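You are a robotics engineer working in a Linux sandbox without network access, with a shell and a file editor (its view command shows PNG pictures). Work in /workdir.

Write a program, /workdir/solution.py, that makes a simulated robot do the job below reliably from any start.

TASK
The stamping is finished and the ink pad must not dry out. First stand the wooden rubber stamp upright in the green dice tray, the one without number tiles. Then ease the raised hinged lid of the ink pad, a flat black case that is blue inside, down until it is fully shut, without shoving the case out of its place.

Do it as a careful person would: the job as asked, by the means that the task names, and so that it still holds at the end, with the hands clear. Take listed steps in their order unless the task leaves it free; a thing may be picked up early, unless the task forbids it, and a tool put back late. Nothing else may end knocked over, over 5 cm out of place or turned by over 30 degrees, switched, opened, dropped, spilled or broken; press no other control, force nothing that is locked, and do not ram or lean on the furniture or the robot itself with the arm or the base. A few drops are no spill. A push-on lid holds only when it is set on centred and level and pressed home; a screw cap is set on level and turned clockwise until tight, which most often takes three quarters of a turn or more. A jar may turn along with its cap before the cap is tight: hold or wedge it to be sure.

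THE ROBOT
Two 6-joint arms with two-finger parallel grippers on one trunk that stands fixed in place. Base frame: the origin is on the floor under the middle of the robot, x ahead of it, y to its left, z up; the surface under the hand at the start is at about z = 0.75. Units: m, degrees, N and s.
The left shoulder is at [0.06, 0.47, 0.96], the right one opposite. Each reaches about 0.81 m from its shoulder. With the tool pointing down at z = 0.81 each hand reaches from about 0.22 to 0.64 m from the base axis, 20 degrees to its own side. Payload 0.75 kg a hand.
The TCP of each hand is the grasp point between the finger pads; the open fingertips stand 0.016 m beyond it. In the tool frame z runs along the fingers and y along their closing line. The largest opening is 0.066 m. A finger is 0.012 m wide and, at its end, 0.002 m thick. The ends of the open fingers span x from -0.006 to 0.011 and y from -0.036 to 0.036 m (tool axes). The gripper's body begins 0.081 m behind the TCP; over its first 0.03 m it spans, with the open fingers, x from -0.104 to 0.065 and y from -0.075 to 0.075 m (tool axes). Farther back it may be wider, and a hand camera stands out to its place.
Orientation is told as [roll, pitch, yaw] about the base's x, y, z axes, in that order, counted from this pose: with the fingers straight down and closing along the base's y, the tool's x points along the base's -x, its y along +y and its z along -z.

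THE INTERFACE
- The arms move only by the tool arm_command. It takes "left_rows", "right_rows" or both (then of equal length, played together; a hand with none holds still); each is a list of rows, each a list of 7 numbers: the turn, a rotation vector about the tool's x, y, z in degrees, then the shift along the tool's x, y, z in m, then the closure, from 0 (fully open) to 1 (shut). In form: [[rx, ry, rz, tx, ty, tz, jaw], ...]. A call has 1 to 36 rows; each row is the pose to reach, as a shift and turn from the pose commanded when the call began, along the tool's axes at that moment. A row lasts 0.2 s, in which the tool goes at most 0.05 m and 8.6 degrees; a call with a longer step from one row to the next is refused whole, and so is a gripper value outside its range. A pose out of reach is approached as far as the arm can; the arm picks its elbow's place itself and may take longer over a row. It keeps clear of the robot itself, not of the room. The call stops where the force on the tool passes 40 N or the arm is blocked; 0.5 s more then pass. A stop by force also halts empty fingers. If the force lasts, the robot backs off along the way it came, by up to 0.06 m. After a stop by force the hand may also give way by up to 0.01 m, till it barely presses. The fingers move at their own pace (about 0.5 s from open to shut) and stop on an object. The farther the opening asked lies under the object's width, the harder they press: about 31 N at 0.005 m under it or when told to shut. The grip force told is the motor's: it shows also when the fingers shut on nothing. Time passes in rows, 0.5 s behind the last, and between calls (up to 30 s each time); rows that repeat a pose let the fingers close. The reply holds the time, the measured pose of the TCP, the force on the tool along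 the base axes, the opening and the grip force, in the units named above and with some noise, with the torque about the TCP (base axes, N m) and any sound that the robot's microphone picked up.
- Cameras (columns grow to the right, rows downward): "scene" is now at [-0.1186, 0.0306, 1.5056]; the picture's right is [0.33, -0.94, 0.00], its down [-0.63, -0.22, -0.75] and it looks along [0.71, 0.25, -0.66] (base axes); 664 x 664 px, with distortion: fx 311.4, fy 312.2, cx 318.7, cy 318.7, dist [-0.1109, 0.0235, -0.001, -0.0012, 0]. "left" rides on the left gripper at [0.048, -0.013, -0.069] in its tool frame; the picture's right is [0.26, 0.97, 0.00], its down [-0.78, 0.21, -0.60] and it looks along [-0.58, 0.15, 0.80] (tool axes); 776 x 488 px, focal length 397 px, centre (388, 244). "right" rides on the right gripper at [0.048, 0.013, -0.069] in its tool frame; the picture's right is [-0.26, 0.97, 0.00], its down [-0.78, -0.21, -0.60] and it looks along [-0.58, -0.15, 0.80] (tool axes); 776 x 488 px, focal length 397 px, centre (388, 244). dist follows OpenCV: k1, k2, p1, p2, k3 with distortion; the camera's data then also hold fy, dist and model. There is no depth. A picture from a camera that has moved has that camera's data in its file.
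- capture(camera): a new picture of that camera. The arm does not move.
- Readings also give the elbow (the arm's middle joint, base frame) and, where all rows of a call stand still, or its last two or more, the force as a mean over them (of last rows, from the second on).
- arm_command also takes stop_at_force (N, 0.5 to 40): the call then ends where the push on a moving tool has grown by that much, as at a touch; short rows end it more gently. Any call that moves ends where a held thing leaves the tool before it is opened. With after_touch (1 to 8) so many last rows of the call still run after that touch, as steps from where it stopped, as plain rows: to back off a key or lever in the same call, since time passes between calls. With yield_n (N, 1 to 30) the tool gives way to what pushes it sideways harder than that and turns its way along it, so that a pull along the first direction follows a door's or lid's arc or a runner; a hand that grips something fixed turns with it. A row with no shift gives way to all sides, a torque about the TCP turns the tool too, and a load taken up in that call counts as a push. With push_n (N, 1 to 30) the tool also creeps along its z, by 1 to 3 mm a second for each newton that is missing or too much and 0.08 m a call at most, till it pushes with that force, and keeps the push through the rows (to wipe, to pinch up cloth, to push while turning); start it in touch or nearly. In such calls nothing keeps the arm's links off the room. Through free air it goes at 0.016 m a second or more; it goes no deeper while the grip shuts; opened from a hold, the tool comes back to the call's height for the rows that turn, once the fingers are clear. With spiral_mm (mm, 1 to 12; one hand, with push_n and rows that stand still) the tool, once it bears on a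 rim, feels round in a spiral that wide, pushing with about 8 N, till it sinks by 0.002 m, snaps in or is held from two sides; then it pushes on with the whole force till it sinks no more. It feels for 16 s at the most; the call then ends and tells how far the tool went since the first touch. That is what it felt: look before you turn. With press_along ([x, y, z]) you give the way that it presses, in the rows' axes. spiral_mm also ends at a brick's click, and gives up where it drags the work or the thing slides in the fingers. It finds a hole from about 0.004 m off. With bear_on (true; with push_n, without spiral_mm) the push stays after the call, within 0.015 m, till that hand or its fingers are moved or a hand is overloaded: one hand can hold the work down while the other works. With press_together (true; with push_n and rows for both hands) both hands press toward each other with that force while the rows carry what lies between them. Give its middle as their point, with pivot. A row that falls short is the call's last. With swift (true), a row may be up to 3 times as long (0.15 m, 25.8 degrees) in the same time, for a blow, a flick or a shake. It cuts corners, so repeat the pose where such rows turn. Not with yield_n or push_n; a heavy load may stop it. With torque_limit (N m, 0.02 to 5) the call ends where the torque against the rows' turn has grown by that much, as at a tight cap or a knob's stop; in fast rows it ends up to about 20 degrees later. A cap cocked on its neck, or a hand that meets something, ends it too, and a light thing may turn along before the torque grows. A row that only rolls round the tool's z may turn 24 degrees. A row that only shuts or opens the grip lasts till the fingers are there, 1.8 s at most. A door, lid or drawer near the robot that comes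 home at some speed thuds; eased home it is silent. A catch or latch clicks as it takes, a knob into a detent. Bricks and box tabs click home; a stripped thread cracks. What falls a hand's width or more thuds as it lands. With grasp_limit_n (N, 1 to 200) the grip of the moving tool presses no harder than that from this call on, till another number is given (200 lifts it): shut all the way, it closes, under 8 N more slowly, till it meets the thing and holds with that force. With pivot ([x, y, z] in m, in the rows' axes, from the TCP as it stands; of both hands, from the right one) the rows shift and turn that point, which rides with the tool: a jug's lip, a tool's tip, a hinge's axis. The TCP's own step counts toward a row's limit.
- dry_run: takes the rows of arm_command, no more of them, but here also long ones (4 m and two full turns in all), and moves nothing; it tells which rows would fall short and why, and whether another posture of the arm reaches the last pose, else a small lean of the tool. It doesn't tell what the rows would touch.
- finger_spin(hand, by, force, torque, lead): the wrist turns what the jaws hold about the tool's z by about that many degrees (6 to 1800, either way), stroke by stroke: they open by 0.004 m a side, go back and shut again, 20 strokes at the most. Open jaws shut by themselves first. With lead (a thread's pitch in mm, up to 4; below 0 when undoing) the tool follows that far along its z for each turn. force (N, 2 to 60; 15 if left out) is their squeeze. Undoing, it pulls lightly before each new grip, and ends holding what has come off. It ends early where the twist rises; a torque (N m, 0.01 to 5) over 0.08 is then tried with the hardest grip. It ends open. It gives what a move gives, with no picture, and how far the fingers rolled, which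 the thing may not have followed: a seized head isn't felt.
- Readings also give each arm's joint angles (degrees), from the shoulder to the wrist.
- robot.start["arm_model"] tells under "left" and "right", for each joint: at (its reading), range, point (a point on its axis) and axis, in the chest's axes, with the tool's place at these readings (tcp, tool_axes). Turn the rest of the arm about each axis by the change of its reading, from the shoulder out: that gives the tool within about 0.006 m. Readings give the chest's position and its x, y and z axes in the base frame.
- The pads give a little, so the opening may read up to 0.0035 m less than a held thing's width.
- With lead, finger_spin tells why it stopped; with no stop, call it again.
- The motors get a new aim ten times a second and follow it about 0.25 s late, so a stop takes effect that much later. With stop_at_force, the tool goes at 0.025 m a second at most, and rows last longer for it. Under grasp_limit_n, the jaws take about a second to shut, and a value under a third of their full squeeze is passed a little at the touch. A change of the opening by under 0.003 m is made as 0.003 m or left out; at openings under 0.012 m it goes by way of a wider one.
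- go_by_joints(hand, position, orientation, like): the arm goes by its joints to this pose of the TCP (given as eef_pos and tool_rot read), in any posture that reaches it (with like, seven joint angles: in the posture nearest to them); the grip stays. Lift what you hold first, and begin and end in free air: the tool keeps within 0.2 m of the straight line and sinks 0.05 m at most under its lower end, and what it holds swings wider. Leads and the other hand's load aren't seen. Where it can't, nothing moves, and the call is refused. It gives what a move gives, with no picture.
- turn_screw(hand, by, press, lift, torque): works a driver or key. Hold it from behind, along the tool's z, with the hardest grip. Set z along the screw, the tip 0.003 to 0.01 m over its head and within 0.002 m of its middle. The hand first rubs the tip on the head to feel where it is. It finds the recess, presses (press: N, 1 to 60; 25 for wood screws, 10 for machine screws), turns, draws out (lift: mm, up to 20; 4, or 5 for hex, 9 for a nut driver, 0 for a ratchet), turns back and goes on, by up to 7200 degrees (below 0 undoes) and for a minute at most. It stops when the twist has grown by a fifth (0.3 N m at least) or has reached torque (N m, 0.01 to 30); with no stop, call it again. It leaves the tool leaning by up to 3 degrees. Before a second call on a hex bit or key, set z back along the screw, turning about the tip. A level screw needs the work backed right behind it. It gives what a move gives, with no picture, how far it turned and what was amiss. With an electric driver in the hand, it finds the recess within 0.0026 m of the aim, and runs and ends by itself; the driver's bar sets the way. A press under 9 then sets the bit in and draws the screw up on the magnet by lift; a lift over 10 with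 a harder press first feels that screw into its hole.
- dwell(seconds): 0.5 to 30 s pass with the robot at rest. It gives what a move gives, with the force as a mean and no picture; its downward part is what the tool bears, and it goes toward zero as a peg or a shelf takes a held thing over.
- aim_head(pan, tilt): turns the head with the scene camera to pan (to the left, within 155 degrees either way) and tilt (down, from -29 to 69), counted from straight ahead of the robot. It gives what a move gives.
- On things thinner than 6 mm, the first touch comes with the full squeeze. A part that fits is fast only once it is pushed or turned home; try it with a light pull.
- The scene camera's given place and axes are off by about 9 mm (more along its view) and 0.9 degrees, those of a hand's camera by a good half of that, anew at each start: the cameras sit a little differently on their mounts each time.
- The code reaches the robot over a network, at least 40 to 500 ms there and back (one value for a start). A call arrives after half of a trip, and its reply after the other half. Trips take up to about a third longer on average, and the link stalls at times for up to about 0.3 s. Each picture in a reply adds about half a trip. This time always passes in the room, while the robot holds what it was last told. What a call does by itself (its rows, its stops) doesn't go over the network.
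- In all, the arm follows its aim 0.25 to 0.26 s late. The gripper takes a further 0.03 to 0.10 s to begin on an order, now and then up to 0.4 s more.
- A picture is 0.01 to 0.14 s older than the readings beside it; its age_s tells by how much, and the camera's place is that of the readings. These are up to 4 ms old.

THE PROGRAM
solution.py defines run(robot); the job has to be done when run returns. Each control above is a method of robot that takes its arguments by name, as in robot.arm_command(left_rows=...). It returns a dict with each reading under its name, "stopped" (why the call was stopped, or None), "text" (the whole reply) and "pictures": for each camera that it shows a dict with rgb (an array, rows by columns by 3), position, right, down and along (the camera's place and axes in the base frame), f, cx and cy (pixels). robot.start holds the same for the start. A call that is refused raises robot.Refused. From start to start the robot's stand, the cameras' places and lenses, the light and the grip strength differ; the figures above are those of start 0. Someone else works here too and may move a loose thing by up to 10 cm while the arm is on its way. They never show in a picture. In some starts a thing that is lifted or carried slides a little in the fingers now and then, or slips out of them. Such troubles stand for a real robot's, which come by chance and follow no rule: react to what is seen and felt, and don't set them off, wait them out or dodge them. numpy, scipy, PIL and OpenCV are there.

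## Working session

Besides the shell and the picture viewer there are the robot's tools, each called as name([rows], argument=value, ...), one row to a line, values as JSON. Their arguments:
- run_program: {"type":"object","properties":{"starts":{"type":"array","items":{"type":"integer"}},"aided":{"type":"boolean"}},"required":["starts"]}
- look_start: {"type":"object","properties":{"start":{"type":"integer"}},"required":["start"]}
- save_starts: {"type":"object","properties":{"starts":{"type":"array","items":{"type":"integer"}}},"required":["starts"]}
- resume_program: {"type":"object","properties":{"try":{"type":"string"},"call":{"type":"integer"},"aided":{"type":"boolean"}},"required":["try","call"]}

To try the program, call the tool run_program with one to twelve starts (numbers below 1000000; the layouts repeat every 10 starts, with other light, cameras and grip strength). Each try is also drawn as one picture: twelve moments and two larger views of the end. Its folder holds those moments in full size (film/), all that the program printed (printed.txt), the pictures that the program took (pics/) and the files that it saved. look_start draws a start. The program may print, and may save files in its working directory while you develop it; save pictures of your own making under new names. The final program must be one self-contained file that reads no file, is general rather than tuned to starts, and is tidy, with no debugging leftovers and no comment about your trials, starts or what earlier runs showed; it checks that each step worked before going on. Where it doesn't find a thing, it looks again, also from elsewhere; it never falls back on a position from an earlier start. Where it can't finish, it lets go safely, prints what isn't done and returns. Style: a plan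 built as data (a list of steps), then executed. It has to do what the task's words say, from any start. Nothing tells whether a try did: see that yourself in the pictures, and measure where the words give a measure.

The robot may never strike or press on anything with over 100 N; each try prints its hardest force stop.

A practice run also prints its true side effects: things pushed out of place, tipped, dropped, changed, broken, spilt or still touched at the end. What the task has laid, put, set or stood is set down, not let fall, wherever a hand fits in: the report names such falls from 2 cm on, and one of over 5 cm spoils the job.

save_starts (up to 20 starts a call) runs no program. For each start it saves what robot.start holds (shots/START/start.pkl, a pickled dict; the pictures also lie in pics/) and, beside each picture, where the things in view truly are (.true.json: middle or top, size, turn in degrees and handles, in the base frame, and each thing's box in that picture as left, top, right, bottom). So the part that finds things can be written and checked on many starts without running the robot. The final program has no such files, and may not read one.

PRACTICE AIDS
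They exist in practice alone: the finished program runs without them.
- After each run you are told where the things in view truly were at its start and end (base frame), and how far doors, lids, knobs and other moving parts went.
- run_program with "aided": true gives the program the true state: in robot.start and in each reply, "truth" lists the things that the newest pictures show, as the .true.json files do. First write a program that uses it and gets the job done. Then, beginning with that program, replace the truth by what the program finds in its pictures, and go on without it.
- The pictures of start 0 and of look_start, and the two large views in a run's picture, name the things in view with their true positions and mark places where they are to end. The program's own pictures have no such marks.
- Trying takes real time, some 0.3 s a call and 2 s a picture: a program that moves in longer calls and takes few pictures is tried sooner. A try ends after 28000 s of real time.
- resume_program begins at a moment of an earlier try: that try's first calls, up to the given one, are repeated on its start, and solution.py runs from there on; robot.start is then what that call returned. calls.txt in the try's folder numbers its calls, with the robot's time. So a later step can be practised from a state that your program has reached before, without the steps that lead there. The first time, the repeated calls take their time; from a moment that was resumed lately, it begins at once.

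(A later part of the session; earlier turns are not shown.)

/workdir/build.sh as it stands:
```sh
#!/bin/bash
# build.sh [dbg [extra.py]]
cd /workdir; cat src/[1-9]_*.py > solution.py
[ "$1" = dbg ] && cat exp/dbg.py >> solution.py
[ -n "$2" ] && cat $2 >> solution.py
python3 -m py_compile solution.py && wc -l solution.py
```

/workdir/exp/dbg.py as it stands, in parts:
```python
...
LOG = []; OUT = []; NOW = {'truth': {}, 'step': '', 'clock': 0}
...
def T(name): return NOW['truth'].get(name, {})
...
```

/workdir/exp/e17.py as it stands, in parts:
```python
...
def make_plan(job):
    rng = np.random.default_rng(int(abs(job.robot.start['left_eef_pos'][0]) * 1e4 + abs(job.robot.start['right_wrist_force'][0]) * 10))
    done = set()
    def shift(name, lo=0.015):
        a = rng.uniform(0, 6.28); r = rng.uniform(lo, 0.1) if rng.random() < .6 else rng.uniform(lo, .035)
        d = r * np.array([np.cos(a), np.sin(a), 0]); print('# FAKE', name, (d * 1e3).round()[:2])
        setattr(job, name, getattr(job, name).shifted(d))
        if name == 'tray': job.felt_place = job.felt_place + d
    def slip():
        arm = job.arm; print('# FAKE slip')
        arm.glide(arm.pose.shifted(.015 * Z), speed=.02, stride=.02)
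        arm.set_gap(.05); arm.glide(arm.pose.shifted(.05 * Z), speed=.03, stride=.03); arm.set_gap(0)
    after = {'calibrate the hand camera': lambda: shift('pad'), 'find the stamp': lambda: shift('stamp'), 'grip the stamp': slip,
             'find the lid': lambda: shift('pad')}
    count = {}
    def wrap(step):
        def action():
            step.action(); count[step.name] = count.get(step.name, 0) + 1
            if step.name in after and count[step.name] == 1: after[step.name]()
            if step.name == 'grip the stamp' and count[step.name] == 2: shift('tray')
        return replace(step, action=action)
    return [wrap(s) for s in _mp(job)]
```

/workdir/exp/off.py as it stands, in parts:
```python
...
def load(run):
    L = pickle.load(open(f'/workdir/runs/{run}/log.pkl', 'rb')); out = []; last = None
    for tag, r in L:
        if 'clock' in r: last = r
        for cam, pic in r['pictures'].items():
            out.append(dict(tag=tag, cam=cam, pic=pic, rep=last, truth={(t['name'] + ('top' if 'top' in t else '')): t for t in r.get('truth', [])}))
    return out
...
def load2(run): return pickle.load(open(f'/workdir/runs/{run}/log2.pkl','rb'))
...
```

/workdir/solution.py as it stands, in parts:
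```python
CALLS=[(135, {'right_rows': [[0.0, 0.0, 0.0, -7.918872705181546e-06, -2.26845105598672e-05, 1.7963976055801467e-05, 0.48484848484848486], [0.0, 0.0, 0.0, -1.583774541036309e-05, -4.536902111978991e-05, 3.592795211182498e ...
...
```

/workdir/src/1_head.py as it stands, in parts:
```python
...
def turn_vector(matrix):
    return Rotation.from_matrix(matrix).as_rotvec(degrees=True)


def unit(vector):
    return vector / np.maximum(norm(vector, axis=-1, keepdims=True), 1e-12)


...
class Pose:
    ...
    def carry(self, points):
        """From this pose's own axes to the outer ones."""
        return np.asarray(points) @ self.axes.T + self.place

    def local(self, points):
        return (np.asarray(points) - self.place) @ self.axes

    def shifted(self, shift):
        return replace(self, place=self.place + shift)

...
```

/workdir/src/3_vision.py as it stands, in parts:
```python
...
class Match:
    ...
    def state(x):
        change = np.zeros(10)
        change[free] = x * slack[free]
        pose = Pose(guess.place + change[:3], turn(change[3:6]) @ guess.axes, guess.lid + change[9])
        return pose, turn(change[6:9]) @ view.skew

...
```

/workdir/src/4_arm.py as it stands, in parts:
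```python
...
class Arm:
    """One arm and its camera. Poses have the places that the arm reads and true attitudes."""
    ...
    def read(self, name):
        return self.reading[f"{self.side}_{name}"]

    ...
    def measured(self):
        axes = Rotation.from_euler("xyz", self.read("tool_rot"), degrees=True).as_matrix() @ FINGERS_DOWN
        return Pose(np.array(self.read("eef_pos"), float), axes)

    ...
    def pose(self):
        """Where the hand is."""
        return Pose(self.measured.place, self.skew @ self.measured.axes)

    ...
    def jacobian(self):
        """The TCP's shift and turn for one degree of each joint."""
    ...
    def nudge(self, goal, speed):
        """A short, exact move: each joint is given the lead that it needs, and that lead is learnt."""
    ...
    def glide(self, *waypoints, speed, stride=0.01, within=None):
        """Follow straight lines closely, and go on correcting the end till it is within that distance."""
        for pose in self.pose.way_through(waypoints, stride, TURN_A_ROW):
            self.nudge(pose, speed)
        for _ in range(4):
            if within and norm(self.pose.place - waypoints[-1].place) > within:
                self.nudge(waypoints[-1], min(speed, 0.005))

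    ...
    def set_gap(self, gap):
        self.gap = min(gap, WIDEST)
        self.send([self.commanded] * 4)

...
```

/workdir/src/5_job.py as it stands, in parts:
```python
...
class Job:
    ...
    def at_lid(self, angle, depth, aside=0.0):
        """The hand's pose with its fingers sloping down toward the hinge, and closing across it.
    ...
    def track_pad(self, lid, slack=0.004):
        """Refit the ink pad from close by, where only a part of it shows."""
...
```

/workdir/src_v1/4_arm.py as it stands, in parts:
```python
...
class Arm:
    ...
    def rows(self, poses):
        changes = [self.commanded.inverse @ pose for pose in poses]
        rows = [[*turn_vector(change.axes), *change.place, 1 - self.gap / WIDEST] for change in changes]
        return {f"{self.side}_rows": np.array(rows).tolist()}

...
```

resume_program(try="030_start100", call=205, aided=true)

```text
start 100: the program ran to its end; ended at 404 s after 66 calls; force stops 0; side effects: none; picture: runs/031_start100/film.png
truly, at the start (base frame, m): rubber stamp middle [0.37, -0.04, 0.801], turned 0.0 degrees; dice tray top [0.4, 0.17, 0.756], turned -2.0 degrees; ink pad lid middle [0.37, 0.014, 0.792], turned to 111.3 degrees (shut 0.0, open 150.0); ink pad middle [0.37, -0.04, 0.756], turned 0.0 degrees; dice tray middle [0.4, 0.17, 0.769], turned 0.0 degrees; dice tower middle [0.38, -0.51, 0.865], turned -90.0 degrees; blue die middle [0.662, 0.158, 0.759], turned -86.0 degrees; blue die middle [0.661, 0.177, 0.759], turned -83.0 degrees
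truly, at the end (base frame, m): rubber stamp middle [0.362, 0.154, 0.795], turned 6.0 degrees; dice tray top [0.4, 0.17, 0.756], turned -2.0 degrees; ink pad lid middle [0.37, -0.039, 0.764], turned to -0.0 degrees (shut 0.0, open 150.0); ink pad middle [0.37, -0.038, 0.756], turned 1.0 degrees; dice tray middle [0.4, 0.17, 0.769], turned 0.0 degrees; card box tongue middle [0.744, -0.086, 0.769], turned to -7.0 degrees (shut 0.0, open 95.0); card box flap middle [0.743, -0.085, 0.758], turned to 37.0 degrees (shut 0.0, open 90.0); blue die middle [0.662, 0.158, 0.759], turned -86.0 degrees; blue die middle [0.661, 0.177, 0.759], turned -83.0 degrees; card box middle [0.774, -0.127, 0.76], turned -144.0 degrees; dice tower middle [0.38, -0.51, 0.865], turned -90.0 degrees
truly, parts that move: ink pad lid turns from 0 (shut) to 150 (open) degrees: 111.3 at the start, -0 to 111.3 on the way, -0 at the end; card box right tab turns from 90 (shut) to 95 (open) degrees: 80 at the start, 80 to 80 on the way, 80 at the end; card box tongue turns from 0 (shut) to 95 (open) degrees: -7 at the start, -7 to -7 on the way, -7 at the end; card box flap turns from 0 (shut) to 90 (open) degrees: 37 at the start, 37 to 37 on the way, 37 at the end; folded card leaf turns from -50 (shut) to 120 (open) degrees: 0.6 at the start, 0.6 to 0.6 on the way, 0.6 at the end
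135 234.7 10.1 -0.04 [0.38, -0.0679, 0.7902] 
136 240.3 9.5 -0.04 [0.381, -0.0684, 0.7896] 
137 245.9 8.8 -0.04 [0.3807, -0.0689, 0.7886] 
138 251.5 8.1 -0.04 [0.3807, -0.0689, 0.7877] 
139 257.1 7.5 -0.039 [0.3803, -0.0692, 0.7869] 
140 262.7 6.5 -0.039 [0.3805, -0.0698, 0.7861] 
141 268.3 6.0 -0.039 [0.3803, -0.0698, 0.7856] 
142 273.9 5.4 -0.039 [0.3804, -0.0701, 0.7849] 
143 279.5 4.8 -0.039 [0.3803, -0.07, 0.7841] 
144 285.1 3.7 -0.039 [0.3802, -0.0707, 0.7836] 
145 290.7 3.1 -0.039 [0.3806, -0.0703, 0.7832] 
146 296.3 2.4 -0.039 [0.3806, -0.0704, 0.7825] 
147 301.9 1.8 -0.039 [0.3805, -0.0706, 0.782] 
148 307.5 1.3 -0.038 [0.3806, -0.0711, 0.7817] 
149 313.1 0.9 -0.038 [0.3807, -0.0713, 0.7815] 
150 318.7 0.3 -0.038 [0.3807, -0.0713, 0.781] 
151 324.3 -0.0 -0.038 [0.3805, -0.0713, 0.7806] 
152 329.9 -0.0 -0.038 [0.3804, -0.0714, 0.7802] 
153 335.5 -0.0 -0.038 [0.3805, -0.0715, 0.7799] 
154 341.1 -0.0 -0.038 [0.3799, -0.0719, 0.7795] 
155 346.8 -0.0 -0.038 [0.3803, -0.0716, 0.7795] 
156 352.4 -0.0 -0.038 [0.3808, -0.0714, 0.7792] 
157 358.0 -0.0 -0.038 [0.3808, -0.0716, 0.7789] 
158 363.6 -0.0 -0.038 [0.3806, -0.0717, 0.7788] 
159 369.2 -0.0 -0.038 [0.3809, -0.0718, 0.7786] 
160 374.9 -0.0 -0.038 [0.3808, -0.072, 0.778] 
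161 380.5 -0.0 -0.038 [0.381, -0.072, 0.7778] 
162 386.1 -0.0 -0.038 [0.3813, -0.0717, 0.778] 
163 391.7 -0.0 -0.038 [0.3811, -0.0718, 0.7775] 
164 396.1 -0.0 -0.038 [0.3805, -0.0806, 0.7778] 
165 398.9 -0.0 -0.038 [0.3821, -0.091, 0.7927] 
166 401.7 -0.0 -0.038 [0.3808, -0.1019, 0.8075] 
167 403.7 -0.0 -0.038 [0.3809, -0.1022, 0.8077]
```

```bash
cd /workdir; cat > a32.py <<'E'
exec(open('exp/off.py').read()); exec(open('src/4_arm.py').read())
np.set_printoptions(precision=1, suppress=True, linewidth=200, sign=' ')
H=[]
for d in sys.argv[1:]:
    L=load2(d); pad=None
    class R: start=L[0][4]
    arm=Arm(R,'right'); rows=[]
    for i,(kind,step,name,kw,rep) in enumerate(L):
        if kind=='fit' and 'pad' in name and kw['ok']:
            pad=Pose(kw['place'],kw['axes']); arm.skew=kw['skew']
            if 'ease' in step: rows=[]
        if kind=='call' and name=='arm_command' and 'right_rows' in kw and 'ease' in step and len(kw['right_rows'])==25:
            arm.reading=rep
            off=np.array([.004,0,.019])-Y*arm.read('gripper_width')/2
            t=pad.local(arm.pose.carry(off))-HINGE; u,w=-t[1]*1e3,t[2]*1e3
            lid=[x for x in rep.get('truth') or [] if x['name']=='ink pad lid']
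            J=arm.jacobian(); Jt=J[:3]+np.cross(np.radians(J[3:].T),arm.measured.axes@off).T
            sens=(pad.axes@np.array([0,np.tan(np.radians(62)),1]))@Jt*1e3
            rows.append((w+(77.3-u)*np.tan(np.radians(62)),lid[0]['now'] if lid else np.nan,np.array(rep['right_joint angles']),sens,w))
    h=np.array([r[0] for r in rows]); lid=np.array([r[1] for r in rows]); q=np.array([r[2] for r in rows]); w=np.array([r[4] for r in rows])
    k=np.argmax(lid<=0.05); k0=np.argmax(lid<5)
    hl=np.mean(h[k0:k]-lid[k0:k]*1.35); H.append(hl)
    print(d,'land h %.1f w %.1f'%(hl,w[k]),'sens',rows[k][3][[0,1,3,4,5,6]],'share',((q[k]-q[k0-1])*rows[k][3])[[0,1,3,4,5,6]],'steps',-np.diff(lid[k0-1:k+1]))
print(np.mean(H),np.std(H))
E
python3 a32.py $(ls runs | grep -E '^02[3579]_' | grep -v 027_start54)
```

```text
023_start31 land h 3.8 w 3.1 sens [  8.4 -12.  -14.1   4.1  -1.4   0.2] share [-0.8 -3.6 -1.4  1.6  0.3 -0.1] steps [ 0.5  0.5  0.4  0.2  0.1  0.6  0.5  2.4]
023_start32 land h 3.8 w 1.3 sens [ 10.3 -10.8 -11.7   4.4   1.1   0.2] share [-2.1 -5.4 -2.3  3.9 -0.4 -0.3] steps [ 0.8  0.5  0.5  0.5  0.2  0.2  0.2  0.5  0.3  0.2  0.2  0.6  0.4  0.3]
023_start33 land h 4.2 w 1.8 sens [ 10.4 -12.2 -13.    4.4  -0.8   0.1] share [-3.1 -4.9 -3.9  5.7  0.2 -0.2] steps [ 0.6  0.7  0.2  0.6  0.5  0.6  0.8  0.6  0.4  0.3  0.2]
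023_start34 land h 2.7 w 0.0 sens [ 10.2 -13.2 -14.1   4.4  -2.2   0.2] share [-1.  -6.6 -2.8  3.6  1.1 -0.2] steps [ 0.5  0.3 -0.   0.3  0.6  0.9  0.1  0.3  0.6  0.4  0.4  0.1  0.1  0.2 -0.   0.3  0.1]
023_start35 land h 5.1 w 2.6 sens [  8.8 -12.  -13.9   4.   -1.    0.1] share [-0.9 -4.8 -2.8  2.8  0.4 -0.1] steps [ 0.5  0.9  0.6  0.6  0.2  0.9  0.6  0.5  0.6]
023_start36 land h 4.5 w 1.4 sens [ 10.3 -11.  -11.8   4.5   0.1   0.2] share [-2.1 -6.6 -0.   1.8 -0.  -0.1] steps [ 0.4  0.1  1.   0.5  0.6  0.8  0.6  0.5  0.1  0.4 -0.   0.1]
023_start37 land h 5.6 w 2.8 sens [ 10.1 -12.3 -13.4   4.2  -1.    0.2] share [-2.  -7.4 -1.3  1.7  0.4 -0.1] steps [ 0.7  0.3  0.7  1.   0.3  0.3  0.4  1.1  0.1  0.4]
023_start38 land h 2.6 w 0.6 sens [ 10.  -13.4 -14.2   4.5  -2.7   0.2] share [-1.  -5.4 -2.8  1.3  1.1 -0.1] steps [ 0.6  0.7  0.4  0.9  0.4  0.1  0.6  0.6  0.7  0.1]
025_start31 land h 2.2 w -3.6 sens [  8.5 -12.2 -14.1   4.1  -1.3   0.2] share [-0.8 -8.5 -0.   3.3  0.5 -0.2] steps [ 0.7  0.1  0.1  1.1  0.2  0.3  0.8  0.5  0.2  0.1  0.1  0.2  0.2  0.7]
025_start35 land h 5.5 w -0.8 sens [  8.7 -12.2 -14.1   3.8  -0.8   0.1] share [-1.7 -7.3 -1.4  1.9  0.2 -0.1] steps [ 0.5  0.6  0.7  0.7  0.7  0.6  0.5  0.4  0.3  0.1]
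025_start39 land h 5.3 w -0.7 sens [  8.6 -12.4 -14.6   3.1  -0.5   0.1] share [ 0.  -7.5 -4.4  3.1  0.2 -0.1] steps [ 0.8  0.4  0.3  0.1  0.8  0.6  0.2  0.9  0.5  0.6  0.5]
025_start40 land h 2.8 w -3.2 sens [ 10.7 -13.2 -13.7   4.5  -1.7   0.2] share [ 0.  -7.9 -0.   1.8  0.8 -0.1] steps [ 0.8  0.3  0.2 -0.1  0.4  0.1  0.4  0.3  0.7  0.7  0.5  0.6  0.1  0.1]
025_start41 land h 4.3 w -1.6 sens [  8.8 -12.1 -13.8   4.1  -0.6   0.2] share [-1.8 -6.  -0.   0.8  0.1 -0.1] steps [ 0.8  0.8  0.7  0.3  0.2  0.8 -0.   0.5  0.3  0.1  0.6]
025_start43 land h 3.0 w -2.7 sens [ 10.3 -12.4 -13.2   4.5  -1.    0.1] share [-1.  -8.7  1.3  2.2  0.3 -0.1] steps [ 0.5  0.2  0.5  0.8  0.7  0.5  0.2  0.2  0.1  0.2  0.8  0.2 -0.   0.1]
027_start51 land h 4.4 w -0.9 sens [  8.8 -12.  -13.8   4.1  -0.6   0.2] share [ 0.  -8.4 -0.   2.5  0.3 -0.2] steps [ 0.8  0.5  0.8  0.6  0.3  0.1  0.4  0.2  0.2  0.7  0.1  0.2  0.1  0.1]
027_start52 land h 3.1 w -0.9 sens [ 10.4 -10.9 -11.7   4.3   0.7   0.2] share [-2.1 -5.4 -0.   2.2 -0.1 -0.2] steps [ 0.5  0.3  0.3  0.2  0.1  0.3  0.7  0.9  1.1  0.8  0.1  0.1]
027_start53 land h 2.7 w -2.2 sens [ 10.7 -12.1 -12.7   4.5  -0.7   0.2] share [-3.2 -7.2 -0.   2.3  0.1 -0.1] steps [ 0.5  0.8  0.5  0.2  0.1  0.5  0.2  0.7  0.1  0.3  0.2  0.1  0.4  0.5]
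027_start55 land h 2.1 w -2.5 sens [  8.8 -12.1 -13.9   4.1  -1.2   0.1] share [-0.9 -6.1 -1.4  3.3  0.6 -0.2] steps [ 0.6  0.4  0.5  1.1  0.2  0.6  0.4  0.4  0.2  0.2  0.2  0.1  0.4]
027_start56 land h 3.6 w -1.7 sens [ 10.1 -11.2 -12.    4.5   0.    0.1] share [-2.  -6.7 -1.2  2.7 -0.  -0.1] steps [ 0.6  0.7  0.5  0.5  0.4  0.4  0.6  0.2  0.1  0.3  0.6  0.3  0.2]
029_start54 land h 1.8 w -2.5 sens [ 10.4 -13.3 -14.    4.5  -1.9   0.2] share [-1.  -5.3 -4.2  1.8  0.4 -0.1] steps [ 0.3  0.6  0.6  0.4  0.3  0.4  0.6  0.4  0.6  0.8]
029_start58 land h 2.6 w -2.4 sens [ 10.5 -13.3 -13.9   4.5  -2.2   0.2] share [-1.  -6.7 -2.8  2.2  1.1 -0.1] steps [ 0.9  0.9  0.6  0.5  0.7  0.5  0.1  0.5  0.1  0.2  0.1  0.3  0.3]
029_start64 land h 1.8 w -3.6 sens [ 10.3 -13.2 -14.1   4.4  -2.    0.2] share [-1.  -6.6 -2.8  2.2  1.  -0.1] steps [ 0.7  0.4  0.4  0.3  0.3  0.3  0.3  0.2  0.5  0.5  0.5  0.3  0.6  0.1]
3.5175257616793063 1.1769387816870829
```

```bash
cd /workdir && cat > mkreplay.py <<'E'
# mkreplay.py RUN FROM TO : program that replays arm_commands between these log indices, then dwells
import pickle,sys
L=pickle.load(open(f'runs/{sys.argv[1]}/log2.pkl','rb'))
calls=[(i,e[3]) for i,e in enumerate(L) if int(sys.argv[3])>=i>=int(sys.argv[2]) and e[0]=='call' and e[2]=='arm_command' and 'ease' in e[1]]
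open('solution.py','w').write('CALLS=%r\n'%calls+'''
def run(robot):
    def tell(i,r):
        t={x['name']:x for x in r['truth']}
        print(i,r['clock'],t['ink pad lid']['now'],t['ink pad']['centre'][1],r['right_eef_pos'],r['right_joint angles'],r.get('heard') or '')
    for i,kw in CALLS: tell(i,robot.arm_command(**kw))
    for s in [5,5,10,10,10,20,30,30,30,30,30]: tell('dwell',robot.dwell(seconds=s))
''')
E
python3 mkreplay.py 030_start100 135 138
```

```text
(no output)
```

resume_program(try="030_start100", call=205, aided=true)

```text
start 100: the program ran to its end; ended at 467 s after 15 calls; force stops 0; side effects: ink pad lid is still touched; picture: runs/032_start100/film.png
truly, at the start (base frame, m): rubber stamp middle [0.37, -0.04, 0.801], turned 0.0 degrees; dice tray top [0.4, 0.17, 0.756], turned -2.0 degrees; ink pad lid middle [0.37, 0.014, 0.792], turned to 111.3 degrees (shut 0.0, open 150.0); ink pad middle [0.37, -0.04, 0.756], turned 0.0 degrees; dice tray middle [0.4, 0.17, 0.769], turned 0.0 degrees; dice tower middle [0.38, -0.51, 0.865], turned -90.0 degrees; blue die middle [0.662, 0.158, 0.759], turned -86.0 degrees; blue die middle [0.661, 0.177, 0.759], turned -83.0 degrees
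truly, at the end (base frame, m): rubber stamp middle [0.362, 0.154, 0.795], turned 6.0 degrees; dice tray top [0.4, 0.17, 0.756], turned -2.0 degrees; ink pad lid middle [0.37, -0.039, 0.765], turned to 1.5 degrees (shut 0.0, open 150.0); ink pad middle [0.37, -0.039, 0.756], turned 0.0 degrees; dice tray middle [0.4, 0.17, 0.769], turned 0.0 degrees; blue die middle [0.662, 0.158, 0.759], turned -86.0 degrees; card box tongue middle [0.744, -0.086, 0.769], turned to -7.0 degrees (shut 0.0, open 95.0); blue die middle [0.661, 0.177, 0.759], turned -83.0 degrees; card box middle [0.774, -0.127, 0.76], turned -144.0 degrees; pen cap middle [0.651, 0.274, 0.756], turned 77.0 degrees; dice tower middle [0.38, -0.51, 0.865], turned -90.0 degrees; playing card middle [0.757, 0.166, 0.771], turned -83.0 degrees; playing card middle [0.756, 0.167, 0.752], turned -83.0 degrees
truly, parts that move: ink pad lid turns from 0 (shut) to 150 (open) degrees: 111.3 at the start, 1.5 to 111.3 on the way, 1.5 at the end; card box tongue turns from 0 (shut) to 95 (open) degrees: -7 at the start, -7 to -7 on the way, -7 at the end
135 234.6 10.1 -0.04 [0.3802, -0.0679, 0.7902] [43.9, 35.8, 0.0, 96.4, 37.3, 33.9, 19.1] 
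136 240.2 9.5 -0.04 [0.381, -0.0684, 0.7893] [43.8, 35.9, 0.0, 96.4, 37.4, 33.8, 18.9] 
137 245.8 8.8 -0.04 [0.3805, -0.0686, 0.7886] [43.8, 36.0, 0.0, 96.5, 37.5, 33.8, 18.8] 
138 251.3 8.1 -0.04 [0.3804, -0.0691, 0.7878] [43.8, 36.0, 0.0, 96.5, 37.7, 33.7, 18.6] 
dwell 256.9 7.4 -0.04 [0.3802, -0.0694, 0.7868] [43.8, 36.1, 0.0, 96.6, 37.7, 33.6, 18.5] 
dwell 262.4 6.6 -0.04 [0.3803, -0.0697, 0.7861] [43.8, 36.2, 0.0, 96.6, 37.7, 33.6, 18.5] 
dwell 272.9 5.5 -0.039 [0.3804, -0.0697, 0.7852] [43.7, 36.3, 0.0, 96.8, 38.1, 33.3, 18.0] 
dwell 283.5 3.9 -0.039 [0.3798, -0.0706, 0.7839] [43.7, 36.3, 0.0, 96.9, 38.2, 33.2, 17.9] 
dwell 294.0 3.2 -0.039 [0.3796, -0.0708, 0.7834] [43.7, 36.3, 0.0, 97.0, 38.2, 33.1, 17.9] 
dwell 314.6 2.7 -0.039 [0.3797, -0.0708, 0.783] [43.7, 36.4, 0.0, 97.0, 38.2, 33.1, 17.9] 
dwell 345.1 2.3 -0.039 [0.3796, -0.0708, 0.7827] [43.7, 36.4, 0.0, 97.0, 38.2, 33.1, 17.9] 
dwell 375.7 2.0 -0.039 [0.3796, -0.0709, 0.7825] [43.7, 36.4, 0.0, 97.0, 38.3, 33.1, 17.9] 
dwell 406.2 1.8 -0.039 [0.3795, -0.071, 0.7822] [43.7, 36.5, 0.0, 97.0, 38.3, 33.1, 17.8] 
dwell 436.8 1.7 -0.039 [0.3795, -0.071, 0.7822] [43.7, 36.5, 0.0, 97.0, 38.3, 33.1, 17.8] 
dwell 467.3 1.5 -0.039 [0.3795, -0.071, 0.7822] [43.7, 36.5, 0.0, 97.0, 38.3, 33.1, 17.8]
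```

```bash
cd /workdir && cat > exp/e19.py <<'E'

# fine sampling of the landing: one-row calls
def creep(self, place, speed):
    if speed > .0001: return _creep(self, place, speed)
    course = unit(place - self.pose.place); seq = []
    for _ in range(400):
        rest = place - self.pose.place
        if rest @ course < 0.001 or norm(self.aim.place - self.pose.place) > 0.018: break
        t0 = self.reading['clock']; dt = NOW.get('dt', .8)
        pose = self.commanded.shifted(dt * speed * .9 * unit(rest)); ch = self.commanded.inverse @ pose
        self.reading = self.robot.arm_command(right_rows=[[0, 0, 0, *ch.place.tolist(), 1 - self.gap / WIDEST]]); self.commanded = pose
        NOW['dt'] = min(self.reading['clock'] - t0, 1.5)
        FINE.append((self.reading['clock'], T('ink pad lid')['now'], self.read('joint angles'), self.read('eef_pos'), self.read('wrist_force')))
        if T('ink pad lid')['now'] < .05: break
    pickle.dump(FINE, open('fine.pkl', 'wb'))
FINE = []
_creep = Arm.creep; Arm.creep = creep
E
./build.sh dbg exp/e19.py
```

```text
1091 solution.py
```

run_program(starts=[100,101,102], aided=true)

```text
start 100: the program ran to its end; ended at 636 s after 700 calls; force stops 0; side effects: none; picture: runs/033_start100/film.png
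truly, at the start (base frame, m): rubber stamp middle [0.37, -0.04, 0.801], turned 0.0 degrees; dice tray top [0.4, 0.17, 0.756], turned -2.0 degrees; ink pad lid middle [0.37, 0.014, 0.792], turned to 111.3 degrees (shut 0.0, open 150.0); ink pad middle [0.37, -0.04, 0.756], turned 0.0 degrees; dice tray middle [0.4, 0.17, 0.769], turned 0.0 degrees; dice tower middle [0.38, -0.51, 0.865], turned -90.0 degrees; blue die middle [0.662, 0.158, 0.759], turned -86.0 degrees; blue die middle [0.661, 0.177, 0.759], turned -83.0 degrees
truly, at the end (base frame, m): rubber stamp middle [0.362, 0.151, 0.795], turned 7.0 degrees; dice tray top [0.4, 0.17, 0.756], turned -2.0 degrees; ink pad lid middle [0.371, -0.037, 0.764], turned to -0.0 degrees (shut 0.0, open 150.0); ink pad middle [0.371, -0.037, 0.756], turned 1.0 degrees; dice tray middle [0.4, 0.17, 0.769], turned 0.0 degrees; blue die middle [0.662, 0.158, 0.759], turned -86.0 degrees; blue die middle [0.661, 0.177, 0.759], turned -83.0 degrees; card box right tab middle [0.724, -0.106, 0.76], turned to 80.0 degrees (shut 90.0, open 95.0)
truly, parts that move: ink pad lid turns from 0 (shut) to 150 (open) degrees: 111.3 at the start, -0 to 111.3 on the way, -0 at the end; card box right tab turns from 90 (shut) to 95 (open) degrees: 80 at the start, 80 to 80 on the way, 80 at the end; card box tongue turns from 0 (shut) to 95 (open) degrees: -7 at the start, -7 to -7 on the way, -7 at the end; card box flap turns from 0 (shut) to 90 (open) degrees: 37 at the start, 37 to 37 on the way, 37 at the end; folded card leaf turns from -50 (shut) to 120 (open) degrees: 0.6 at the start, 0.6 to 0.6 on the way, 0.6 at the end
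# heard ease the lid down thud 616.9
The stamp stands in the tray and the ink pad is shut.

start 101: the program ran to its end; ended at 659 s after 587 calls; force stops 0; side effects: none; picture: runs/033_start101/film.png
truly, at the start (base frame, m): rubber stamp middle [0.32, -0.09, 0.801], turned 0.0 degrees; dice tray top [0.35, 0.12, 0.756], turned -2.0 degrees; ink pad lid middle [0.32, -0.036, 0.792], turned to 111.3 degrees (shut 0.0, open 150.0); dice tray middle [0.35, 0.12, 0.769], turned 0.0 degrees; ink pad middle [0.32, -0.09, 0.756], turned 0.0 degrees; blue die middle [0.612, 0.108, 0.759], turned -86.0 degrees; blue die middle [0.611, 0.127, 0.759], turned -83.0 degrees; pen cap middle [0.601, 0.224, 0.756], turned 77.0 degrees; folded card leaf middle [0.601, 0.253, 0.764], turned to 0.6 degrees (shut -50.0, open 120.0); card box right tab middle [0.674, -0.156, 0.76], turned to 80.0 degrees (shut 90.0, open 95.0); folded card middle [0.608, 0.251, 0.75], turned -104.0 degrees; card box tongue middle [0.694, -0.136, 0.769], turned to -7.0 degrees (shut 0.0, open 95.0); black sketch pen middle [0.609, 0.281, 0.755], turned 77.0 degrees; card box flap middle [0.693, -0.135, 0.758], turned to 37.0 degrees (shut 0.0, open 90.0); dice tower middle [0.33, -0.56, 0.865], turned -90.0 degrees; playing card middle [0.707, 0.116, 0.771], turned -83.0 degrees
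truly, at the end (base frame, m): rubber stamp middle [0.379, 0.133, 0.795], turned 8.0 degrees; dice tray top [0.35, 0.12, 0.756], turned -2.0 degrees; ink pad lid middle [0.32, -0.088, 0.764], turned to -0.0 degrees (shut 0.0, open 150.0); ink pad middle [0.32, -0.088, 0.756], turned 0.0 degrees; dice tray middle [0.35, 0.12, 0.769], turned 0.0 degrees; blue die middle [0.612, 0.108, 0.759], turned -86.0 degrees; blue die middle [0.611, 0.127, 0.759], turned -83.0 degrees; card box right tab middle [0.674, -0.156, 0.76], turned to 80.0 degrees (shut 90.0, open 95.0)
truly, parts that move: ink pad lid turns from 0 (shut) to 150 (open) degrees: 111.3 at the start, -0 to 111.4 on the way, -0 at the end; folded card leaf turns from -50 (shut) to 120 (open) degrees: 0.6 at the start, 0.6 to 0.6 on the way, 0.6 at the end; card box right tab turns from 90 (shut) to 95 (open) degrees: 80 at the start, 80 to 80 on the way, 80 at the end; card box tongue turns from 0 (shut) to 95 (open) degrees: -7 at the start, -7 to -7 on the way, -7 at the end; card box flap turns from 0 (shut) to 90 (open) degrees: 37 at the start, 37 to 37 on the way, 37 at the end
# heard ease the lid down thud 634.9
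The stamp stands in the tray and the ink pad is shut.

start 102: the program ran to its end; ended at 668 s after 626 calls; force stops 0; side effects: none; picture: runs/033_start102/film.png
truly, at the start (base frame, m): rubber stamp middle [0.37, -0.14, 0.801], turned 0.0 degrees; dice tray top [0.4, 0.07, 0.756], turned -2.0 degrees; ink pad lid middle [0.37, -0.086, 0.792], turned to 111.3 degrees (shut 0.0, open 150.0); dice tray middle [0.4, 0.07, 0.769], turned 0.0 degrees; ink pad middle [0.37, -0.14, 0.756], turned 0.0 degrees; dice tower middle [0.38, -0.61, 0.865], turned -90.0 degrees; blue die middle [0.661, 0.077, 0.759], turned -83.0 degrees; blue die middle [0.662, 0.058, 0.759], turned -86.0 degrees; pen cap middle [0.65, 0.174, 0.756], turned 77.0 degrees; folded card leaf middle [0.651, 0.203, 0.764], turned to 0.6 degrees (shut -50.0, open 120.0); folded card middle [0.658, 0.201, 0.75], turned -104.0 degrees; black sketch pen middle [0.659, 0.231, 0.755], turned 77.0 degrees
truly, at the end (base frame, m): rubber stamp middle [0.422, 0.087, 0.795], turned 10.0 degrees; dice tray top [0.4, 0.07, 0.756], turned -2.0 degrees; ink pad lid middle [0.37, -0.138, 0.764], turned to -0.0 degrees (shut 0.0, open 150.0); ink pad middle [0.37, -0.138, 0.756], turned 0.0 degrees; dice tray middle [0.4, 0.07, 0.769], turned 0.0 degrees; blue die middle [0.662, 0.058, 0.759], turned -86.0 degrees; blue die middle [0.661, 0.077, 0.759], turned -83.0 degrees; card box right tab middle [0.724, -0.206, 0.76], turned to 80.0 degrees (shut 90.0, open 95.0); card box tongue middle [0.744, -0.186, 0.769], turned to -7.0 degrees (shut 0.0, open 95.0); card box flap middle [0.743, -0.185, 0.758], turned to 37.0 degrees (shut 0.0, open 90.0)
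truly, parts that move: ink pad lid turns from 0 (shut) to 150 (open) degrees: 111.3 at the start, -0 to 111.3 on the way, -0 at the end; folded card leaf turns from -50 (shut) to 120 (open) degrees: 0.6 at the start, 0.6 to 0.6 on the way, 0.6 at the end; card box right tab turns from 90 (shut) to 95 (open) degrees: 80 at the start, 80 to 80 on the way, 80 at the end; card box tongue turns from 0 (shut) to 95 (open) degrees: -7 at the start, -7 to -7 on the way, -7 at the end; card box flap turns from 0 (shut) to 90 (open) degrees: 37 at the start, 37 to 37 on the way, 37 at the end
# heard ease the lid down thud 646.3
The stamp stands in the tray and the ink pad is shut.
```

```bash
cd /workdir && cat > a33.py <<'E'
import pickle,sys,numpy as np
np.set_printoptions(precision=1,suppress=True,linewidth=220)
for r in sys.argv[1:]:
    F=pickle.load(open(f'runs/{r}/fine.pkl','rb')); t=np.array([f[0] for f in F]); lid=np.array([f[1] for f in F]); q=np.array([f[2] for f in F]); p=np.array([f[3] for f in F])
    print(r,len(F),t[0],t[-1],'dt',np.median(np.diff(t)),lid[0],lid[-1])
    d=np.round(-np.diff(lid)*10).astype(int); print(''.join('.' if x==0 else str(x) if 0<x<10 else '-' if x<0 else '#' for x in d))
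    for i in np.flatnonzero(d>=2): print('  ',i,lid[i],d[i],(q[i+1]-q[i])[[0,1,3,4,5,6]],(p[i+1]-p[i])*1e3)
    print((p[-1]-p[0])*1e3,(q[-1]-q[0]))
E
python3 a33.py 033_start100 033_start101 033_start102
```

```text
033_start100 462 263.2 612.1 dt 0.7999999999999545 6.7 0.6
1121111111.1111.11.11.1.1.1.1.1.1.1..1.1..1.1..1..1..1..1...1...1..1....1...1....1....1....1.....1......1......1......1........1.........1..........1............1.............1...............1...................1......................1.........................1...........................1.............................1..............................1................................1...............................1................................1.............
   2 6.5 2 [ 0.   0.   0.   0.  -0.1  0. ] [ 0.  -0.1 -0.1]
[-0.6 -1.6 -4.7] [-0.1  0.5  0.   0.   0.1 -0.2 -0.2]
033_start101 353 297.3 629.7 dt 0.9000000000000341 8.2 0.8
2221221211111111.11.11.11.1.1.11.1..1.1.1..1.1..1..1..1...1...1...1...1....1....1.....1......1......1........1........1...........1..........1111.11.1..1..1....1..............1.........................................1.....1......1.........1...........1................1..................1.................1.................1...................1.......
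   0 8.2 2 [0. 0. 0. 0. 0. 0.] [ 0.  -0.1 -0.1]
   1 8.0 2 [0. 0. 0. 0. 0. 0.] [-0.1 -0.1 -0.2]
   2 7.8 2 [0. 0. 0. 0. 0. 0.] [ 0.1 -0.2  0.1]
   4 7.5 2 [0. 0. 0. 0. 0. 0.] [ 0.  -0.1 -0.2]
   5 7.3 2 [0. 0. 0. 0. 0. 0.] [-0.1 -0.1 -0.1]
   7 7.0 2 [0. 0. 0. 0. 0. 0.] [ 0.1 -0.2 -0.4]
[-1.6 -2.5 -5.1] [-0.1  0.5  0.   0.2  0.2 -0.2 -0.2]
033_start102 394 286.8 641.2 dt 0.8999999999999773 6.9 0.4
222121211112111.11111.1.1.1.1.1.1..1.1..1..1..1..1...1..1...1...1....1...1....1....1.....1.....1......1......1.......1........1.........1...........1............1.............1................1.................1...................1....................1........................1........................1.......................1........................1........................1.................
   0 6.9 2 [0.  0.  0.1 0.  0.  0. ] [-0.1 -0.1 -0.2]
   1 6.7 2 [0.  0.1 0.  0.  0.  0. ] [-0.1 -0.1 -0.1]
   2 6.5 2 [ 0.   0.   0.   0.  -0.1  0. ] [-0.2 -0.1  0. ]
   4 6.2 2 [0. 0. 0. 0. 0. 0.] [ 0.   0.  -0.1]
   6 5.9 2 [0. 0. 0. 0. 0. 0.] [-0.1 -0.1 -0.1]
   11 5.3 2 [0. 0. 0. 0. 0. 0.] [ 0.  -0.1 -0.1]
[-1.5 -1.8 -4.5] [ 0.   0.6  0.   0.2  0.1 -0.2 -0.3]
```

```bash
cd /workdir; cat > exp/e20.py <<'E'

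QUIET = True
VARIANTS = {
 'A': [(13, .010, .00025), (9, .0085, .00015), (5.5, .0073, .00006), (1.5, .0065, .00006), (-1, .004, .00006)],
 'B': [(13, .0105, .00025), (9, .0095, .0002), (5.5, .009, .00015), 120, (1.5, .0065, .00006), (-1, .004, .00006)],
 'D': [(13, .010, .00025), (9, .0085, .00015), (5.5, .0073, .00015), (1.5, .0065, .00015), (-1, .004, .00015)],
}
ORDER = 'ABD'; REPEATS = 15
class Landed(Exception): pass
def lower_lid(self):
    arm = self.arm; spy = self.robot; lidnow = lambda: T('ink pad lid')['now']; state = {}
    spy.dry_run = lambda **kw: {'text': ''}
    keep = spy.keep
    def watch(name, kw, rep):
        before = lidnow(); keep(name, kw, rep); LOG.clear()
        if state.get('on') and 'right_joint angles' in rep:
            q = np.array(rep['right_joint angles']); state['trace'].append((name[0], rep['clock'], lidnow(), q, bool(rep.get('heard')), rep['right_eef_pos']))
            if rep.get('heard'): state['thud'] = (name[0], before)
            if lidnow() < .05: state['on'] = False; state['by'] = name[0]; raise Landed
    spy.keep = watch
    def send(poses):
        for first in range(0, len(poses), ROWS_A_CALL):
            part = poses[first:first + ROWS_A_CALL]; changes = [arm.commanded.inverse @ pose for pose in part]
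            rows = np.array([[*turn_vector(c.axes), *c.place, 1 - arm.gap / WIDEST] for c in changes]); arm.commanded = part[-1]
            arm.reading = spy.arm_command(right_rows=rows.tolist())
    arm.send = send
    for gap in (0.022, 0.026, 0.030, 0.034): arm.set_gap(gap)
    aside = arm.read("gripper_width") / 2
    self.track_pad(26); arm.nudge(self.at_lid(22, 0.0135, aside), 0.003); self.track_pad(19, slack=0.001)
    arm.creep(self.at_lid(17, .012, aside).place, .0003)
    res = []; first = int(abs(spy.start['left_eef_pos'][0]) * 1e4)
    for k in range(REPEATS):
        v = ORDER[(k + first) % len(ORDER)]; state.update(on=True, trace=[], thud=None, by=None); y0 = T('ink pad')['centre'][1]; fr = []
        try:
            for stage in VARIANTS[v]:
                if isinstance(stage, int):
                    fr.append(lidnow())
                    for _ in range(stage // 10): arm.reading = spy.dwell(seconds=10)
                    fr.append(lidnow())
                elif callable(stage): stage(self, aside)
                else:
                    if stage[0] > 8: self.track_pad(stage[0] + 2, slack=0.001)
                    arm.creep(self.at_lid(stage[0], stage[1], aside).place, stage[2])
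        except Landed: pass
        state['on'] = False
        dy = T('ink pad')['centre'][1] - y0
        res.append(dict(v=v, thud=state['thud'], by=state['by'], trace=state['trace'], fr=fr, dy=dy)); pickle.dump(res, open('land.pkl', 'wb'))
        if k == REPEATS - 1 or T('ink pad')['centre'][1] - T('dice tray')['centre'][1] > -.175: break
        arm.reading = spy.dwell(seconds=.5)
        self.pad = self.pad.shifted(dy * Y)
        arm.glide(*[self.at_lid(a, d, aside) for a, d in ((4, .008), (10, .009), (16, .011), (23, .013))], speed=.002)
        if lidnow() < 12: print('lost', k, lidnow()); break
        self.track_pad(lidnow(), slack=0.002)
        arm.nudge(self.at_lid(19, .0125, aside), .003); self.track_pad(lidnow(), slack=0.001)
        arm.creep(self.at_lid(17, .012, aside).place, .0003)
    print(' '.join(r['v'] + ('*' if r['thud'] else '') for r in res))
    arm.glide(arm.pose.shifted(0.008 * -self.pad.axes[:, 1]), speed=0.003)
    arm.glide(arm.pose.shifted(-0.02 * self.pad.axes[:, 1] + 0.03 * Z), speed=0.015, stride=0.02)
    arm.set_gap(WIDEST); self.pad = replace(self.pad, lid=0.0)
Job.lower_lid = lower_lid
E
cat > a34.py <<'E'
import pickle,sys,glob,numpy as np,collections
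np.set_printoptions(precision=1,suppress=True,linewidth=220)
R=collections.defaultdict(list)
for run in sys.argv[1:]:
    for f in sorted(glob.glob(f'runs/{run}_start*/land.pkl')):
        for k,r in enumerate(pickle.load(open(f,'rb'))): R[r['v']].append(dict(r,f=f.split('/')[1],k=k))
for v,rs in sorted(R.items()):
    print(v,len(rs),'thuds',sum(bool(r['thud']) for r in rs),'by',collections.Counter(r['by'] for r in rs),'dy %.1f'%(np.mean([r['dy'] for r in rs])*1e3),'freeze at',np.percentile([r['fr'][0] for r in rs if r['fr']] or [0],[0,10,50,90,100]))
    for r in rs:
        if r['thud']:
            t=r['trace']; i=[x[4] for x in t].index(True)
            print('    ',r['f'],r['k'],r['thud'],[x[2] for x in t[max(i-4,0):i+2]],(t[i][3]-t[i-1][3])[[0,1,3,4,5,6]],'dy',round(r['dy']*1e3))
E
./build.sh dbg exp/e20.py
```

```text
1134 solution.py
```

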